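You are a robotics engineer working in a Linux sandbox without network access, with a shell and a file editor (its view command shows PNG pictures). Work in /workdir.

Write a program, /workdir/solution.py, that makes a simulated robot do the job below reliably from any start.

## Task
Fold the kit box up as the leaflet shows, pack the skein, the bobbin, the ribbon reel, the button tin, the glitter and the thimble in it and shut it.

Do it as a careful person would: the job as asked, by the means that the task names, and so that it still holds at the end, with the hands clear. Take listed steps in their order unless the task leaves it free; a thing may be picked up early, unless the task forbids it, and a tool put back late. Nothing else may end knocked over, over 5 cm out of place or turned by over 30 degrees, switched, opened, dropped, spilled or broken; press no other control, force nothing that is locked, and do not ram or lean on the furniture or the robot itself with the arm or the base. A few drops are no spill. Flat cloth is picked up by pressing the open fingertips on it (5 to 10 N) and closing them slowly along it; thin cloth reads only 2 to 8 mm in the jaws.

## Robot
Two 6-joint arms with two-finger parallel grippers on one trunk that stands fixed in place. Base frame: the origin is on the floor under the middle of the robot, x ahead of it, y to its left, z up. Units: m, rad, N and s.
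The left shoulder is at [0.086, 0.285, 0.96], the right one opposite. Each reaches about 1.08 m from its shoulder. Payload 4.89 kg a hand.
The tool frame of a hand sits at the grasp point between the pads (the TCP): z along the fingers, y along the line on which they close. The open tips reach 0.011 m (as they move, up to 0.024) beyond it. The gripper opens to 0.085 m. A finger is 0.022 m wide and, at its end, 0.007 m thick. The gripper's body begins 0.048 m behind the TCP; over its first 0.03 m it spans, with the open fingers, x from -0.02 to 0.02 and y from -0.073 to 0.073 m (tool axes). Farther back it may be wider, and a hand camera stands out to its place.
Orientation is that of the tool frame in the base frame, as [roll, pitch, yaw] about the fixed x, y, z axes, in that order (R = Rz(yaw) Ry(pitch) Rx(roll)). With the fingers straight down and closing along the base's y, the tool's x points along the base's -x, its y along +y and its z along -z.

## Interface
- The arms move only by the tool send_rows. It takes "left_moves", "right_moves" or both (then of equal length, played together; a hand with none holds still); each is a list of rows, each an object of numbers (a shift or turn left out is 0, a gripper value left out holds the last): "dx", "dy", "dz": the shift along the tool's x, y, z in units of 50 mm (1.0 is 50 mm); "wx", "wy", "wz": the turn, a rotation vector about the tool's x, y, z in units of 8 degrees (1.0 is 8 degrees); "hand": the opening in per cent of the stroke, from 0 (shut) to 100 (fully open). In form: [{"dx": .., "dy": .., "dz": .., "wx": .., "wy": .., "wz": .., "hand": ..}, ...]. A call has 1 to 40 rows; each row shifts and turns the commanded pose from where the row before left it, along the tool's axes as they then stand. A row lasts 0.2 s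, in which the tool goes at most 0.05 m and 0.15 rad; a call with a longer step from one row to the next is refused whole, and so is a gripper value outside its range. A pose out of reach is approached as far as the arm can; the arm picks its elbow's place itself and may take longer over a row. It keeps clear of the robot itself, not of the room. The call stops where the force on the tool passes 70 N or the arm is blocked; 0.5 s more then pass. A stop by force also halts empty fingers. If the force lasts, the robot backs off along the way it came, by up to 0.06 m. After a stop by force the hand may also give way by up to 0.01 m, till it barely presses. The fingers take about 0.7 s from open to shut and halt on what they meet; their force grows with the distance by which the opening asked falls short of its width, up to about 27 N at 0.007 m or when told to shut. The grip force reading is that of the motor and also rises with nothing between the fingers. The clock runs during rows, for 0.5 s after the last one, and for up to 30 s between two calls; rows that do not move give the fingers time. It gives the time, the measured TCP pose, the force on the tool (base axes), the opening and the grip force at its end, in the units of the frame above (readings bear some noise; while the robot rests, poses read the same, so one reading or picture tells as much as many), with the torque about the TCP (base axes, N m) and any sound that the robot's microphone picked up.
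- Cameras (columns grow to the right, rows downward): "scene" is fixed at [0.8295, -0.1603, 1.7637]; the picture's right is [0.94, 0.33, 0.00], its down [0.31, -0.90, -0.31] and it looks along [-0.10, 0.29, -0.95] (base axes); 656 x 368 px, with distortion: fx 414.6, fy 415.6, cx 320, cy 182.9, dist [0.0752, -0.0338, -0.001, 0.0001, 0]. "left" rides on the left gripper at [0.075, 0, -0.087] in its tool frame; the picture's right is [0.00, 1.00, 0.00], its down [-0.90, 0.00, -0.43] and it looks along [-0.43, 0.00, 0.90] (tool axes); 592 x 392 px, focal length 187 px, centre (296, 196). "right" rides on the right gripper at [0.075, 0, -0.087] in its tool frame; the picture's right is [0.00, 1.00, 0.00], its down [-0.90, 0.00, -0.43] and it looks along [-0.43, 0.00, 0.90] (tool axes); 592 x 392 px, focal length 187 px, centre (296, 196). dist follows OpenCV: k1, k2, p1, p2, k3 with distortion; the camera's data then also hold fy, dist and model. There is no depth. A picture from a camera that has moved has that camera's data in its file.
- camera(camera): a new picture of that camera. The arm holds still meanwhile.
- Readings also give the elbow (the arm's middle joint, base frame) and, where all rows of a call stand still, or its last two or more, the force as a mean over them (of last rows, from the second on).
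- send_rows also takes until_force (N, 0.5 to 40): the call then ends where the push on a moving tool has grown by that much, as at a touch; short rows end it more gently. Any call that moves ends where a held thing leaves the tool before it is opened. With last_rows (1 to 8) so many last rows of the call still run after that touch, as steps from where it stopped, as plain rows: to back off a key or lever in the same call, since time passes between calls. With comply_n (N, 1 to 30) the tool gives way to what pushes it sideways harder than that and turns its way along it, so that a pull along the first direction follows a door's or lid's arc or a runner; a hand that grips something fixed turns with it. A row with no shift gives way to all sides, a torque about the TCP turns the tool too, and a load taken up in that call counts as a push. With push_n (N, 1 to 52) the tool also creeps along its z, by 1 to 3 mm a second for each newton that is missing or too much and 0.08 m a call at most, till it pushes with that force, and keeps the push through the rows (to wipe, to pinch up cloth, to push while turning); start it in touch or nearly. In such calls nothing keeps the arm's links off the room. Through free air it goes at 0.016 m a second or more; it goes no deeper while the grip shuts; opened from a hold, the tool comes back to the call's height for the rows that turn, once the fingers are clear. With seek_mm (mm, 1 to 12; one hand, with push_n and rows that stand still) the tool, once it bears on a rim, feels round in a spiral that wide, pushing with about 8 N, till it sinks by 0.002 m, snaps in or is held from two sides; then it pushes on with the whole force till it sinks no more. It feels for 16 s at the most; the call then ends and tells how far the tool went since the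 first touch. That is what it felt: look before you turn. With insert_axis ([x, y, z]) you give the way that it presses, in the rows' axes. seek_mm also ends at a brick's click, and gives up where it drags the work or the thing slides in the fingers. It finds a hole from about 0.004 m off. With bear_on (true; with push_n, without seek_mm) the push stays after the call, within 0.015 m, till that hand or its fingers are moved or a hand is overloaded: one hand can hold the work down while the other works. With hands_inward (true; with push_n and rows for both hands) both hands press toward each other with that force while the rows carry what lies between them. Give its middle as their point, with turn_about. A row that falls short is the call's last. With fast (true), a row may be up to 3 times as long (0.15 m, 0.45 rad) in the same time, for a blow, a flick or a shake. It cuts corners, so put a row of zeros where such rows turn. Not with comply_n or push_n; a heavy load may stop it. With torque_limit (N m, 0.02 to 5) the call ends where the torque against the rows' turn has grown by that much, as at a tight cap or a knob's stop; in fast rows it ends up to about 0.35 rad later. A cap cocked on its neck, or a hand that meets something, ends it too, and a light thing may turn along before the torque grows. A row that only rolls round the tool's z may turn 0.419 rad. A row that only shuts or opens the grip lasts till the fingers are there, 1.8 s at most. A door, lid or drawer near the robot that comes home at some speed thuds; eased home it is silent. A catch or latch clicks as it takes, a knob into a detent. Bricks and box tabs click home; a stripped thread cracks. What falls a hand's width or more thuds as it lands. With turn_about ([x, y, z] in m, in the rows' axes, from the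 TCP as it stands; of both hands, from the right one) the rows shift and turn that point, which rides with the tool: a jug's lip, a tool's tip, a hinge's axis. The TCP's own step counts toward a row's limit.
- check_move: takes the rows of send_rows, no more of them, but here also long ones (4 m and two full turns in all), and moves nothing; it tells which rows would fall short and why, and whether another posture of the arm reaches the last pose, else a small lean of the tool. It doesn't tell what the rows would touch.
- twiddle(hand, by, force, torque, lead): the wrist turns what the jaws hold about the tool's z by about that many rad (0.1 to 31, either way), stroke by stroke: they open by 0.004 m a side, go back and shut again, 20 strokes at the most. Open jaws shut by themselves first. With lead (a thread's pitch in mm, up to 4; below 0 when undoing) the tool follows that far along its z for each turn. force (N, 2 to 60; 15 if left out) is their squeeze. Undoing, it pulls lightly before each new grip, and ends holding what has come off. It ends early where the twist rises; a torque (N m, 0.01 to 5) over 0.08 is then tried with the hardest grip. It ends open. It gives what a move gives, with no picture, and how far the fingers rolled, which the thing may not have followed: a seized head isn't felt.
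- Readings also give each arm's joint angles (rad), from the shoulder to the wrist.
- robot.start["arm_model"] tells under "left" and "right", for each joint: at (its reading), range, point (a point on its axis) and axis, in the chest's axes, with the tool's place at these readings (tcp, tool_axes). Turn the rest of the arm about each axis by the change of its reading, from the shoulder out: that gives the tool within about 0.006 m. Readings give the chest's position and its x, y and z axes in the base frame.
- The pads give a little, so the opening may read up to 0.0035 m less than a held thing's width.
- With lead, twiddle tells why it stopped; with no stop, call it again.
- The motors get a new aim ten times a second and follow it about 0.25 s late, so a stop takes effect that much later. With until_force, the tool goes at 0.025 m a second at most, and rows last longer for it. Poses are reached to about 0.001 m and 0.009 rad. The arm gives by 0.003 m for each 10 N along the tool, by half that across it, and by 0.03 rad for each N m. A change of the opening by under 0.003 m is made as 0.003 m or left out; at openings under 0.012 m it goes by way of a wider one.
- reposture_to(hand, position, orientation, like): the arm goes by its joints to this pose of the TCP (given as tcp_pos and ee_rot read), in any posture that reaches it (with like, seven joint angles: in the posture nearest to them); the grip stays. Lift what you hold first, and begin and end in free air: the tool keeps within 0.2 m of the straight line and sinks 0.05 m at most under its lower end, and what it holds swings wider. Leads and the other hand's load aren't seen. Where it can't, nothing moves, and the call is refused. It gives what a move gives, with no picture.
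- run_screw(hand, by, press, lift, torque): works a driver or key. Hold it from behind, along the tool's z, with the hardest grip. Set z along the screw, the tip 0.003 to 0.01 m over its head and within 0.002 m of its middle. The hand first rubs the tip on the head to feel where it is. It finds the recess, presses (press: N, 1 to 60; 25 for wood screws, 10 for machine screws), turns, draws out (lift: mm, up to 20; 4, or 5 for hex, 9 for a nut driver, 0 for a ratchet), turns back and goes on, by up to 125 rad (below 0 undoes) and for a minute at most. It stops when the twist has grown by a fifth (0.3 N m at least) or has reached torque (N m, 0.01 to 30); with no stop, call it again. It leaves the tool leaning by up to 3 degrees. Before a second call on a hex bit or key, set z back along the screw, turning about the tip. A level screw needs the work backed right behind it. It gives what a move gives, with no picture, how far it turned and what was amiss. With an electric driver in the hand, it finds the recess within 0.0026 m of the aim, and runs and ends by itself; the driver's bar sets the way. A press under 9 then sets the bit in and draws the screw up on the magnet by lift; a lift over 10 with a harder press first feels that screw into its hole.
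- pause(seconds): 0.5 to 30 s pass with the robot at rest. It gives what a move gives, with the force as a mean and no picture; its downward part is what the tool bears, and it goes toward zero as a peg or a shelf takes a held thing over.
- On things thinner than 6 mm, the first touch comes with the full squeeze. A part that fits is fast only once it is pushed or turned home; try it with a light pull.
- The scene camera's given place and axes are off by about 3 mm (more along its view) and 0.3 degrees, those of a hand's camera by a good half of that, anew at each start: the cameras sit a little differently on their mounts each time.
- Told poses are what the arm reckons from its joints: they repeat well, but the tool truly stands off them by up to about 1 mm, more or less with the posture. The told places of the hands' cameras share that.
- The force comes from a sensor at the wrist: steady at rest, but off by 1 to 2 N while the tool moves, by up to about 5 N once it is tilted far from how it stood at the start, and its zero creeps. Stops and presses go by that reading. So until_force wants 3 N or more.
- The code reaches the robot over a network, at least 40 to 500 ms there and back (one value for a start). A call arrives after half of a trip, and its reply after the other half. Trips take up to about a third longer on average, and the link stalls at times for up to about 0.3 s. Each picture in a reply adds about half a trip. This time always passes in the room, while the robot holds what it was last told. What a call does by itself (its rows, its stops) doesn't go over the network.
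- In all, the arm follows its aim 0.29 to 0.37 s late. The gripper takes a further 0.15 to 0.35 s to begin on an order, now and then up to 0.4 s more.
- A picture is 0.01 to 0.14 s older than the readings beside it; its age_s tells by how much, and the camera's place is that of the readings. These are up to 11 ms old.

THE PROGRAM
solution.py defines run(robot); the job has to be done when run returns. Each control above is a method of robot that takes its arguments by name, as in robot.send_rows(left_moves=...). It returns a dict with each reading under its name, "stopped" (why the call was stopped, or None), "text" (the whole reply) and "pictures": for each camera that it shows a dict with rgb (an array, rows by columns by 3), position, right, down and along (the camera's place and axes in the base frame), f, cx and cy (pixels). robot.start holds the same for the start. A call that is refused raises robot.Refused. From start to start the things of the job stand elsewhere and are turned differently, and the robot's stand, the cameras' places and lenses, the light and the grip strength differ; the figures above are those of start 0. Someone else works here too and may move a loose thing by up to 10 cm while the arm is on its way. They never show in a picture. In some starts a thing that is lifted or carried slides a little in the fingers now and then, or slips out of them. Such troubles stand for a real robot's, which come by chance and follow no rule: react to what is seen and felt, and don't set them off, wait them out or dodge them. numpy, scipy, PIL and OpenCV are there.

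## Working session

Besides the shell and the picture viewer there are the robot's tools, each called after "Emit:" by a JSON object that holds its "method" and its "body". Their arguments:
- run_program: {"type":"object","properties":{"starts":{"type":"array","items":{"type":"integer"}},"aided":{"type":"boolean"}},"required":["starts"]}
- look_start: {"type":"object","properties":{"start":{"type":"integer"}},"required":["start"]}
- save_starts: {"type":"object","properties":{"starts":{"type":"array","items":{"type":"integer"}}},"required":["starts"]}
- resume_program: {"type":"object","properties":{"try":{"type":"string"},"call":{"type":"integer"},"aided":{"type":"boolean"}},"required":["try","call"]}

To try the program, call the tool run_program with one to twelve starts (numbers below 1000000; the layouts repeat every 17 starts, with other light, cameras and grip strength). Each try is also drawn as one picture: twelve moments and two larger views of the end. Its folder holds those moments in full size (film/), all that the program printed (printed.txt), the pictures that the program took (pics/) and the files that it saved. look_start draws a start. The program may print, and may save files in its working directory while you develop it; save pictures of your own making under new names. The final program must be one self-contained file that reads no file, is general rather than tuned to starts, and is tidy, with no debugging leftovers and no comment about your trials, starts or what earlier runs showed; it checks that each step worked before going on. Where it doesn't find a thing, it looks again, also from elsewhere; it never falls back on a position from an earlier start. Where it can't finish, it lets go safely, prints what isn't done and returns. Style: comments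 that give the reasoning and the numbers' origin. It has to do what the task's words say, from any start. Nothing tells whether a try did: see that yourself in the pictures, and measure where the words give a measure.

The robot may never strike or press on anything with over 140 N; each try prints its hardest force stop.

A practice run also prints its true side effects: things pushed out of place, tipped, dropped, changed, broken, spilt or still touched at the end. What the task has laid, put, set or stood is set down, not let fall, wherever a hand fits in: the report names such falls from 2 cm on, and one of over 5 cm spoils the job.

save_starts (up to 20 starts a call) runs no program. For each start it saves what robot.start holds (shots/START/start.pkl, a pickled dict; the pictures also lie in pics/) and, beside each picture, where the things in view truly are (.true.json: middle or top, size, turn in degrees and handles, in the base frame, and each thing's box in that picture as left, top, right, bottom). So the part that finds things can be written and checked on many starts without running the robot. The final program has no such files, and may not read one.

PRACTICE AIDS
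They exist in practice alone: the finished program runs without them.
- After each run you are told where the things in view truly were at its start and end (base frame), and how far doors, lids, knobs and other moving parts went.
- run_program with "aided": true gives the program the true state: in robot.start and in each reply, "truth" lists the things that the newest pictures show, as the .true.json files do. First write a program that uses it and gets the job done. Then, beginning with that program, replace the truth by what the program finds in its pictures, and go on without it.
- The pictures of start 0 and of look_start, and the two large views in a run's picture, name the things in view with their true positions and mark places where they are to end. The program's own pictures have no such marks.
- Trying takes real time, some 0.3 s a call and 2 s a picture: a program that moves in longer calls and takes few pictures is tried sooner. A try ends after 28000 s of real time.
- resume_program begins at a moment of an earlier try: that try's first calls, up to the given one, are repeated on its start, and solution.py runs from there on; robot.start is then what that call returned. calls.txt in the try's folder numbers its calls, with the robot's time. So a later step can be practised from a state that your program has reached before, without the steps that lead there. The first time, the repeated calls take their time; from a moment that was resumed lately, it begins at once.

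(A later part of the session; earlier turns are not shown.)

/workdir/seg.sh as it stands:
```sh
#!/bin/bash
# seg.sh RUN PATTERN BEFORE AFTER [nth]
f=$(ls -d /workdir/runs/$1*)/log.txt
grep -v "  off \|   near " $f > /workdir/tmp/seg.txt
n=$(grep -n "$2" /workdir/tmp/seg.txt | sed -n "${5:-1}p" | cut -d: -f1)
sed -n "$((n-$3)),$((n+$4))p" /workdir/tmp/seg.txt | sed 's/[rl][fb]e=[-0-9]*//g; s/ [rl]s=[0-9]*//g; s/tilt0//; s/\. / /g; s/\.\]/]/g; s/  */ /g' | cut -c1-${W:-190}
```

```bash
cd /workdir && W=140 ./seg.sh 058_start6 "flap is" 24 0 1 | grep -v "pic \|locate";  W=140 ./seg.sh 058_start15 "flap is" 22 0 3 | grep -v "pic \|locate"; W=140 ./seg.sh 058_start16 "side is" 22 0 1 | grep -v "pic \|locate"; W=140 ./seg.sh 058_start10 "wing is" 22 0 1 | grep -v "pic \|locate"
```

```text
206 t440 L[-131.3 -0.3 75.6] F[-0 0 -0] w0 
 begin 0.9 bend ['right', 'flap', 0, 180, 0, 0] least 60 (array([-131., 0., 7]), [-0.19, -0.32, -0.93])
209 t442 L[-131.6 -0.6 11.6] F[ 1 -0 0] w0 
210 t444 L[-131.8 -0.4 6.5] F[-9 0 43] w0 
211 t445 L[-131.7 -0.3 6.7] F[-6 0 31] w0 
212 t446 l[-131.7 -0.3 6.7] F[-6 0 31] w0 R[-362 0.2 78.7] F[-0 0 1] w0 
213 t447 l[-131.6 -0.3 6.7] F[-6 -0 31] w0 R[-362.2 0.3 4.8] F[-0 -0 0] w0 
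214 t450 l[-131.5 -0.3 6.6] F[-6 1 30] w0 R[-362.1 -0.1 0.2] F[-3 -5 13] w0 
215 t452 l[-131.6 -0.3 6.7] F[-6 0 30] w0 R[-355.3 0.2 0.7] F[-0 -1 0] w0 
216 t453 l[-129 -0.4 6.4] F[ 0 -0 28] w0 R[-351.8 0.1 0.6] F[-12 -0 1] w0 
217 t454 l[-128.1 -0.3 6.6] F[ 3 -0 27] w0 R[-350.8 -0.2 0.4] F[-14 -0 1] w0 
218 t455 l[-127.3 -0.4 6.4] F[ 5 -0 27] w0 R[-350 -0.2 0.5] F[-15 -1 1] w0 
219 t458 l[-124.9 0.2 6.5] F[11 0 24] w0 R[-339.9 -0.6 27 ] F[-22 -1 2] w0 
220 t459 l[-125.6 0.1 6.4] F[ 8 1 26] w0 R[-359.9 -0.3 20 ] F[-0 -1 -0] w0 
221 t463 l[-125.7 0.1 6.4] F[ 8 1 26] w0 R[-291.6 0.7 27.4] F[-0 -0 -0] w0 
222 t468 l[-125.9 0.1 6.4] F[ 8 1 26] w0 
223 t470 l[-126 0.1 6.4] F[ 7 1 26] w0 R[-328.9 0.3 91.1] F[-0 -0 -0] w0 
224 t472 L[-131.8 -0.5 75.4] F[0 0 0] w0 
PRINT The flap is 51 degrees short
250 t486 L[-132.1 -0.4 76.6] F[ 0 -1 0] w0 
 begin 0.4 bend ['right', 'flap', 0, 180, 0, 0] least 67 (array([-131., -0., 7]), [-0.19, -0.32, -0.93])
253 t488 L[-131.5 -0.6 12.3] F[-0 -0 -0] w0 
254 t489 L[-131.3 -0.5 6.7] F[-11 0 41] w0 
255 t490 L[-131.3 -0.6 6.8] F[-8 0 30] w0 
256 t491 l[-131.3 -0.6 6.8] F[-8 -0 30] w0 R[-360.9 -0.2 79.6] F[-0 0 0] w0 
257 t493 l[-131.2 -0.6 6.8] F[-8 0 30] w0 R[-361.4 -0.1 5.6] F[-0 -1 -0] w0 
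258 t495 l[-131.2 -0.5 6.8] F[-8 1 30] w0 R[-361.2 0 -0.1] F[-1 -2 9] w0 
259 t497 l[-131.2 -0.5 6.8] F[-8 -0 30] w0 R[-354.7 -0.4 0.3] F[-2 0 2] w0 
260 t498 l[-128.3 -0.3 6.5] F[-0 0 26] w0 R[-351 0 0.3] F[-14 -1 4] w0 
261 t500 l[-124.1 0.2 6.6] F[12 -0 22] w0 R[-342.4 -0.9 26.9] F[-23 -1 2] w0 
262 t502 l[-125.6 0.2 6.5] F[ 8 1 24] w0 R[-359.8 -0 20.7] F[-0 0 -0] w0 
263 t506 l[-125.8 0.2 6.4] F[ 8 1 24] w0 R[-290.8 -0.5 27.7] F[-0 -0 -0] w0 
264 t511 l[-125.9 0.2 6.4] F[ 8 1 24] w0 
265 t513 l[-126 0.2 6.4] F[ 7 1 24] w0 R[-328.1 0.1 91.4] F[-1 -0 -1] w0 
266 t514 L[-131.9 -0.4 76 ] F[-1 -0 -0] w0 
PRINT The flap is 51 degrees short
47 t121 R[ 0.9 -33.9 76.5] F[-0 -0 -0] w0 
 begin 0.3 bend ['left', 'left side', 0, 0, 0, 0] least 43 (array([ -0., -36., 7]), [0.0, 0.37, -0.93])
50 t123 R[ 0.9 -35.3 13.2] F[0 0 0] w0 
51 t124 R[ 0.6 -35.5 6.6] F[-8 1 25] w0 
52 t125 R[ 0.6 -35.5 6.5] F[-10 1 30] w0 
53 t127 L[ 0.4 161 80.1] F[-0 -0 1] w0 r[ 0.8 -35.5 6.5] F[-9 1 30] w0 
54 t129 L[ 1.1 161.1 6 ] F[-1 1 -0] w0 r[ 0.9 -35.4 6.5] F[-10 1 30] w0 
55 t131 L[ 1 160.5 0.2] F[-4 1 9] w0 r[ 1.1 -35.5 6.5] F[-8 1 29] w0 
56 t133 L[ 1.3 154 0.2] F[-1 2 2] w0 r[ 1.1 -35.4 6.5] F[-8 1 29] w0 
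57 t134 L[ 1.6 150.9 0.4] F[-1 15 2] w0 r[ 1.6 -36.5 6.3] F[-7 -2 28] w0 
58 t136 L[ 1 130 35.2] F[-0 1 -0] w0 r[ 2.2 -37.3 6.5] F[-4 -3 28] w0 
59 t138 L[ 1.4 159.2 24.3] F[-1 1 -1] w0 r[ 2.3 -37.3 6.5] F[-4 -4 28] w0 
60 t144 L[ 1.1 62.2 11.7] F[-1 1 -1] w0 r[ 2.4 -37.1 6.5] F[-4 -2 28] w0 
61 t149 r[ 2.4 -37 6.5] F[-4 -2 27] w0 
62 t152 L[ 0.5 118.9 99.8] F[-0 0 -1] w0 r[ 2.5 -37 6.5] F[-4 -3 27] w0 
63 t154 R[ 0.2 -35.4 77.1] F[0 0 0] w0 
PRINT The left side is 76 degrees short
 begin 0.8 bend ['right', 'right wing', 0, 0, 0, 0] least 79 (array([-232., 22., 7]), [0.32, -0.19, -0.93])
160 t340 L[-231.4 20.7 13.1] F[-0 -0 -1] w0 
161 t342 L[-231.2 20.7 7 ] F[-6 4 32] w0 
162 t343 l[-231.2 20.7 7 ] F[-6 4 32] w0 R[-236.1 -147.6 81.6] F[-0 0 0] w0 
163 t344 l[-231.1 20.7 7 ] F[-6 4 32] w0 R[-236.3 -147.3 7 ] F[-0 0 1] w0 
164 t346 l[-231.1 20.7 7 ] F[-5 4 32] w0 R[-236.1 -147.5 -0.4] F[-1 -1 8] w0 
165 t348 l[-231.1 20.6 7 ] F[-6 4 32] w0 R[-235.7 -141.1 0.6] F[ 0 -0 0] w0 
166 t349 l[-230.9 21.3 7 ] F[-5 6 33] w0 R[-235.7 -139.7 1 ] F[ -0 -20 4] w0 
167 t350 l[-230.9 21.4 7 ] F[-5 6 32] w0 R[-235.6 -139.7 1 ] F[ -0 -20 4] w0 
168 t351 l[-230.8 21.4 7 ] F[-5 6 32] w0 R[-235.6 -139.7 0.9] F[ -1 -16 3] w0 
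169 t354 l[-230.8 21.4 7 ] F[-6 6 33] w0 R[-236.4 -122.1 29.7] F[-1 -1 0] w0 
170 t355 l[-230.8 21.4 7 ] F[-5 5 32] w0 R[-235.9 -146.3 22.6] F[-1 0 0] w0 
171 t360 l[-230.8 21.3 7 ] F[-5 4 32] w0 R[-236.1 -66.2 15.2] F[-1 -0 1] w0 
172 t365 l[-230.8 21.3 6.9] F[-5 4 32] w0 
173 t368 l[-230.7 21.2 6.9] F[-4 5 32] w0 R[-236.5 -114.6 92.9] F[ 0 0 -0] w0 
174 t370 L[-231.6 20.5 76.4] F[-0 0 -0] w0 
PRINT The right wing is 78 degrees short
```

```bash
cd /workdir && ls && wc -l src/*.py && cat src/a_head.py src/b_box.py src/c_arm.py
```

```text
build.py
core.py
d_full.py
d_log.py
d_run.py
d_state.py
d_survey.py
d_x.py
dev.py
e.py
ed.py
emb.py
fake.py
kin.py
lay.py
lg.sh
lib0.py
mk.py
mont.py
p.sh
pics
recs.py
rooms.pkl
runs
seg.sh
shots
solution.py
src
start0
t_data.py
t_dbg.py
t_ear.py
t_find.py
t_front.py
t_gone.py
t_items0.py
t_lay.py
t_leaf.py
t_lid.py
t_m.py
t_m2.py
t_m3.py
t_m4.py
t_m5.py
t_pack.py
t_pack2.py
t_paint.py
t_place.py
t_plan.py
t_prof.py
t_pry.py
t_reel.py
t_room.py
t_scan.py
t_sph.py
t_th.py
t_x.py
tmp
tools.py
   144 src/a_head.py
   105 src/b_box.py
   116 src/c_arm.py
   385 src/d_hands.py
   350 src/e_see.py
    78 src/f_room.py
   178 src/g_things.py
   168 src/h_plan.py
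   151 src/i_look.py
   267 src/j_fold.py
   178 src/k_steps.py
   211 src/l_pack.py
    70 src/l_shut.py
   210 src/m_job.py
  2611 total
"""Fold a flat card kit box, pack six craft things in it and shut it.

The job, in the leaflet's order: sides, ears, front wall rolled over into its slots, lid wings
and tuck flap, back wall, the six things, lid.  One hand pins the card while the other bends it.

Every step is written once, as a script of tool poses.  The script is first rehearsed on a model
of the arms and the room, for each way of sharing it between the hands; the best way is played,
and a picture then tells whether the step took.

Lengths are in mm, angles in degrees and forces in N.  Poses are 4 x 4 matrices in the robot's
base frame.  The box has its own frame: the origin is on the table under the middle of its floor,
u runs to the front wall, v to the left of u and z up.
"""
import collections
import copy
import functools
import itertools
import math
import re

import cv2
import numpy as np
from scipy.spatial.transform import Rotation

LEFT, RIGHT = 'left', 'right'
OTHER = {LEFT: RIGHT, RIGHT: LEFT}


class Trouble(Exception):
    """A step did not go as it should; the text says how."""


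class NoWay(Trouble):
    """The arms cannot make a move, or not without hitting something."""


# ---------------------------------------------------------------------------------------------
# Geometry
# ---------------------------------------------------------------------------------------------

def vec(*values):
    return np.array(values, float)


UP = vec(0, 0, 1)


def sin(degrees):
    return math.sin(math.radians(degrees))


def cos(degrees):
    return math.cos(math.radians(degrees))


def wrap(degrees):
    return (degrees + 180) % 360 - 180


def heading(degrees):
    return vec(cos(degrees), sin(degrees), 0)


def azimuth(direction):
    return math.degrees(math.atan2(direction[1], direction[0]))


def norm(vectors):
    return np.linalg.norm(vectors, axis=-1)


def dot(a, b):
    return (a * b).sum(-1)


def turn(axis, degrees):
    """Rotation about a unit axis (Rodrigues' formula)."""
    x, y, z = axis
    k = np.array([[0, -z, y], [z, 0, -x], [-y, x, 0]])
    return np.eye(3) + sin(degrees) * k + (1 - cos(degrees)) * k @ k


def frame(origin, axes=np.eye(3)):
    pose = np.eye(4)
    pose[:3, :3], pose[:3, 3] = axes, origin
    return pose


def level(origin, yaw):
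    return frame(origin, turn(UP, yaw))


def invert(pose):
    return frame(-pose[:3, 3] @ pose[:3, :3], pose[:3, :3].T)


def carry(pose, points):
    """Points given in a pose's own frame, as seen from outside it."""
    return np.asarray(points, float) @ pose[:3, :3].T + pose[:3, 3]


def shifted(pose, shift):
    return frame(pose[:3, 3] + shift, pose[:3, :3])


def apart(a, b):
    """Distance and angle between two poses."""
    cosine = (np.trace(a[:3, :3].T @ b[:3, :3]) - 1) / 2
    return norm(a[:3, 3] - b[:3, 3]), math.degrees(math.acos(np.clip(cosine, -1, 1)))


def between(a, b, count):
    """`count` poses in even steps from a (left out) to b."""
    share = np.arange(1, count + 1)[:, None] / count
    twist = Rotation.from_matrix(a[:3, :3].T @ b[:3, :3]).as_rotvec()
    poses = np.tile(np.eye(4), (count, 1, 1))
    poses[:, :3, :3] = a[:3, :3] @ Rotation.from_rotvec(share * twist).as_matrix()
    poses[:, :3, 3] = a[:3, 3] + share * (b[:3, 3] - a[:3, 3])
    return poses


def span(first, last, step):
    """Even steps of at most `step` from first to last, both included."""
    return np.linspace(first, last, max(1, math.ceil(abs(last - first) / step)) + 1)


def tool(camera, lean_to=0, lean=0):
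    """Tool axes: fingers down, the camera toward one azimuth, the wrist leaning toward another."""
    x = heading(camera)
    return turn(heading(lean_to + 90), lean) @ np.column_stack([x, np.cross(-UP, x), -UP])


class Solid:
    """A block with half sizes `half`, grown sideways by `radius` (so also a standing cylinder)."""

    def __init__(self, pose, half, radius=0):
        self.inverse, self.half, self.radius = invert(pose), vec(*half), radius

    def distance(self, points):
        out = np.maximum(np.abs(carry(self.inverse, points)) - self.half, 0)
        side = np.maximum(np.hypot(out[..., 0], out[..., 1]) - self.radius, 0)
        return np.hypot(side, out[..., 2])


# ---------------------------------------------------------------------------------------------
# The box
# ---------------------------------------------------------------------------------------------

# The blank's sizes, measured on pictures of it lying flat.
CARD = 3.0                  # thickness; the creases hinge at half of it
HALF_U, HALF_V = 86.5, 91.5  # the floor, from its middle to the creases
WALL = 51.5                 # front and back wall, crease to crease
SIDE = 50.7                 # side wall, crease to free edge
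INNER = 47.5                # inner front wall, crease to free edge
LID = 163.0                 # lid, crease to crease
FLAP = 42.5                 # tuck flap and lid wings, crease to free edge


def both_halves(half):
    return half + [(u, -v) for u, v in reversed(half)]


def blank_panels():
    """For each panel: its parent, a point of its crease, the way away from it, its outline."""
    panels = {'floor': (None, (0, 0), (0, 0), both_halves([(-86.5, 91.5), (86.5, 91.5)]))}
    for s, hand in ((-1, RIGHT), (1, LEFT)):
        side = [(-83, 91.5), (83, 91.5), (83, 142.2), (-83, 142.2)]
        panels[f'{hand} side'] = ('floor', (0, s * 91.5), (0, s), [(u, s * v) for u, v in side])
        ear = [(83, 94), (142, 94), (142, 130), (123, 140), (83, 140)]
        for e, end in ((1, 'front'), (-1, 'back')):
            panels[f'{hand} {end} ear'] = (f'{hand} side', (e * 83, s * 117), (e, 0),
                                           [(e * u, s * v) for u, v in ear])
    inner = [(144.5, 88), (192, 85), (192, 66), (195, 66), (195, 34), (192, 34)]
    panels.update({
        'front wall': ('floor', (86.5, 0), (1, 0), both_halves([(86.5, 91), (138, 91)])),
        'wall top': ('front wall', (138, 0), (1, 0), both_halves([(138, 88), (144.5, 88)])),
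        'inner wall': ('wall top', (144.5, 0), (1, 0), both_halves(inner)),
        'back wall': ('floor', (-86.5, 0), (-1, 0), both_halves([(-138, 91), (-86.5, 91)])),
        'lid': ('back wall', (-138, 0), (-1, 0), both_halves([(-301, 87), (-138, 87)])),
        'flap': ('lid', (-301, 0), (-1, 0), both_halves([(-343.5, 70), (-301, 82)])),
    })
    wing = [(-293, 87), (-145, 87), (-150, 101), (-160, 114), (-174, 124), (-190, 129.5),
            (-277, 129.5)]
    for s, hand in ((-1, RIGHT), (1, LEFT)):
        panels[f'{hand} wing'] = ('lid', (-235, s * 87), (0, s), [(u, s * v) for u, v in wing])
    return {name: (parent, vec(*crease, CARD / 2), vec(*out, 0), np.array(outline, float))
            for name, (parent, crease, out, outline) in panels.items()}


PANELS = blank_panels()
# What stands square and fast once the inner wall's tabs are in their slots.
LOCKED = ('right side', 'left side', 'right front ear', 'left front ear', 'front wall', 'wall top',
          'inner wall')


class Box:
    """Where the box is and how far each crease is bent (0 flat, 90 square)."""

    def __init__(self, origin, yaw):
        self.origin, self.yaw = vec(*origin), yaw
        self.angle = dict.fromkeys(PANELS, 0.0)

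    def bent(self, angles):
        box = Box(self.origin, self.yaw)
        box.angle = {**self.angle, **angles}
        return box

    def moved(self, pose):
        return Box(pose[:3, 3], azimuth(pose[:3, 0])).bent(self.angle)

    @property
    def frame(self):
        return level(self.origin, self.yaw)

    def panel_frames(self):
        """For each panel, the pose that takes its place in the flat blank to where it is now."""
        frames = {}
        for name, (parent, crease, out, _) in PANELS.items():
            axes = turn((out[1], -out[0], 0), self.angle[name])
            fold = frame(crease - axes @ crease, axes)
            frames[name] = frames[parent] @ fold if parent else self.frame
        return frames

    def corners(self):
        return {name: carry(pose, np.insert(PANELS[name][3], 2, CARD / 2, axis=1))
                for name, pose in self.panel_frames().items()}

    def solids(self):
        """The panels that stand up from the table, as obstacles."""
        solids = []
        for name, pose in self.panel_frames().items():
            if pose[2, 2] < cos(4) or pose[2, 3] > self.origin[2] + CARD:
                low, high = PANELS[name][3].min(0), PANELS[name][3].max(0)
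                middle = frame(vec(*(low + high) / 2, CARD / 2))
                solids.append(Solid(pose @ middle, (*(high - low) / 2, CARD / 2)))
        return solids

    def pose(self, point, axes, spot=None):
        """The tool pose that puts a spot of the hand (the shut tips) at a point of this frame."""
        return self.frame @ frame(point - axes @ (TIP if spot is None else spot), axes)


def swung(crease, out, radius, angle, above=0, up=UP):
    """The point of a panel bent by `angle` that lies `radius` from its crease and `above` its
    middle plane (positive on the inner face)."""
    along, normal = out * cos(angle) + up * sin(angle), up * cos(angle) - out * sin(angle)
    return crease + radius * along + above * normal


# ---------------------------------------------------------------------------------------------
# The arms: inverse kinematics, and a body of spheres to keep them off things
# ---------------------------------------------------------------------------------------------

# From the arm_model that the robot gives; the left arm is the right one's mirror image.
SHOULDER = vec(60, -420, 960)
UPPER_ARM, FOREARM, WRIST_LINK, WRIST_OFFSET, WRIST_TO_TCP = 425, 392, 100, 134, 242
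JOINT_LOW = vec(-2.967, -1.658, 0.035, -1.152, -2.967, -3.054)
JOINT_HIGH = vec(2.967, 1.955, 2.862, 4.765, 2.967, 3.054)
# Kept free at the joint stops (rad); most at the elbow, which gets slow and soft near straight.
JOINT_SPARE = vec(0.1, 0.1, 0.15, 0.1, 0.1, 0.1)

STROKE = 85                 # the jaws' full opening
TIP = vec(0, 0, 24)         # the shut tips' end, in the tool frame
PAD_X, PAD_Y = 11, 7.5      # half the shut tips' width and thickness


def reach(opening):
    """How far the tips stand beyond the TCP: they swing on links 57.5 long."""
    return 24 - 57.2 + np.sqrt(57.5 ** 2 - (opening / 2 - 5.5) ** 2)


class Posture:
    """The joint angles and link places of an arm, elbow up, for a row of tool poses."""

    def __init__(self, side, poses):
        self.poses = poses = np.reshape(poses, (-1, 4, 4))
        self.mirror = mirror = vec(1, -1 if side == LEFT else 1, 1)
        x, z = poses[:, :3, 0] * mirror, poses[:, :3, 2] * mirror
        centre = poses[:, :3, 3] * mirror - WRIST_TO_TCP * z - SHOULDER
        spread = np.maximum(norm(centre[:, :2]), WRIST_OFFSET)
        pan = np.arctan2(centre[:, 1], centre[:, 0]) - np.arcsin(WRIST_OFFSET / spread)
        ahead = np.column_stack([np.cos(pan), np.sin(pan), 0 * pan])
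        self.across = np.column_stack([-ahead[:, 1], ahead[:, 0], 0 * pan])
        link = np.cross(z, self.across)
        sine = np.maximum(norm(link), 1e-6)
        self.link = link = link / sine[:, None]
        self.wrist = centre - WRIST_LINK * link - WRIST_OFFSET * self.across
        far, high = dot(self.wrist, ahead), self.wrist[:, 2]
        cosine = (far ** 2 + high ** 2 - UPPER_ARM ** 2 - FOREARM ** 2) / (2 * UPPER_ARM * FOREARM)
        bend = np.arccos(np.clip(cosine, -1, 1))
        lift = np.arctan2(far, high) - np.arctan2(FOREARM * np.sin(bend),
                                                  UPPER_ARM + FOREARM * np.cos(bend))
        self.elbow = UPPER_ARM * (ahead * np.sin(lift)[:, None] + UP * np.cos(lift)[:, None])
        self.joints = np.column_stack([
            pan, lift, bend, lift + bend + np.arctan2(link[:, 2], dot(link, ahead)),
            np.arctan2(sine, dot(z, self.across)),
            np.arctan2(dot(np.cross(x, link), z), -dot(link, x))])
        room = np.minimum(self.joints - JOINT_LOW, JOINT_HIGH - self.joints)
        self.spare = (room / JOINT_SPARE).min(1)    # 1 or more where all joints have their spare

    def smooth(self):
        """False where the last joint would have to pass its stop from one pose to the next."""
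        return np.abs(np.diff(self.joints[:, 5])).max(initial=0) < math.pi

    def rolled_to(self, roll):
        """The same poses, turned about the fingers till the last joint reads `roll`."""
        by = (roll - self.joints[:, 5]) * self.mirror[1]
        poses = self.poses.copy()
        poses[:, :3, :3] = poses[:, :3, :3] @ Rotation.from_rotvec(by[:, None] * UP).as_matrix()
        return poses

    def spheres(self, opening):
        """Centres (pose, sphere, 3) of the spheres of the hand and then of the links."""
        hand = hand_spheres(np.broadcast_to(opening, len(self.poses)))
        hand = hand @ self.poses[:, :3, :3].transpose(0, 2, 1) + self.poses[:, None, :3, 3]
        parts = np.stack([self.elbow, self.wrist, self.across, self.link], axis=1)
        links = (LINK_SPHERES[:, :4] @ parts + SHOULDER) * self.mirror
        return np.concatenate([hand, links], axis=1)


def finger_spheres():
    """Spheres of both fingers, from the gripper's outline: x, y, z and radius when shut, and the
    share of the tips' motion that each one follows."""
    rows = [(5.5, 3, 18, 6.5, 1), (5.5, 3, 7, 6.5, 1), (5.5, 3.5, -6, 7.5, 1),   # pad
            (4, 12, -23, 12, 1),                                                 # its carrier
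            (6, 31, -38, 13, 0.75), (6, 48, -56, 14, 0.35), (0, 46, -74, 18, 0.2),  # outer link
            (10, 12, -40, 11, 0.5)]                                              # inner link
    return np.array([(x * i, y * j, z, r, share) for x, y, z, r, share in rows
                     for i in ((1, -1) if x else (1,)) for j in (1, -1)], float)


FINGER_SPHERES = finger_spheres()
# Palm, body and wrist along the tool's z, then the camera and its bracket.
BODY_SPHERES = np.array([(0, -20, -70, 24), (0, 20, -70, 24), (0, 0, -102, 42), (0, 0, -135, 42),
                         (0, 0, -170, 43), (0, 0, -205, 43), (0, 0, -255, 45),
                         (50, 0, -112, 24), (80, -8, -102, 24), (80, 8, -102, 24)], float)
# Shares of (elbow, wrist, across, wrist link) that lead from the shoulder to each centre, and
# its radius: shoulder, upper arm, elbow, forearm, and the two wrist housings.
LINK_SPHERES = np.array(
    [(0, 0, 0, 0, 75), (0, 0, 150, 0, 68)]
    + [(s, 0, 138, 0, 55) for s in (0.2, 0.4, 0.6, 0.8)]
    + [(1, 0, across, 0, 64) for across in (20, 85, 150)]
    + [(1 - s, s, 7, 0, 45) for s in np.linspace(0.15, 0.88, 7)]
    + [(0, 1, across, 0, 45) for across in (-10, 40, 85)]
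    + [(0, 1, 134, along, 45) for along in (-10, 45, 105)], float)
RADII = np.concatenate([FINGER_SPHERES[:, 3], BODY_SPHERES[:, 3], LINK_SPHERES[:, 4]])
PADS = 16                                           # the first so many spheres: pads and carriers
HAND = len(FINGER_SPHERES) + len(BODY_SPHERES)      # the first so many: the whole hand


def hand_spheres(openings):
    """Centres of the hand's spheres in the tool frame, for each opening."""
    fingers = np.tile(FINGER_SPHERES[:, :3], (len(openings), 1, 1))
    follows = FINGER_SPHERES[:, 4]
    fingers[..., 1] += np.sign(FINGER_SPHERES[:, 1]) * follows * openings[:, None] / 2
    fingers[..., 2] += follows * (reach(openings)[:, None] - TIP[2])
    return np.concatenate([fingers, np.tile(BODY_SPHERES[:, :3], (len(openings), 1, 1))], axis=1)


def sphere_gaps(a, a_radii, b, b_radii):
    """Gaps (pose, sphere of a, sphere of b) between two sets of spheres."""
    squares = dot(a, a)[..., None] + dot(b, b)[..., None, :] - 2 * a @ np.swapaxes(b, -1, -2)
    return np.sqrt(np.maximum(squares, 0)) - a_radii[:, None] - b_radii
```

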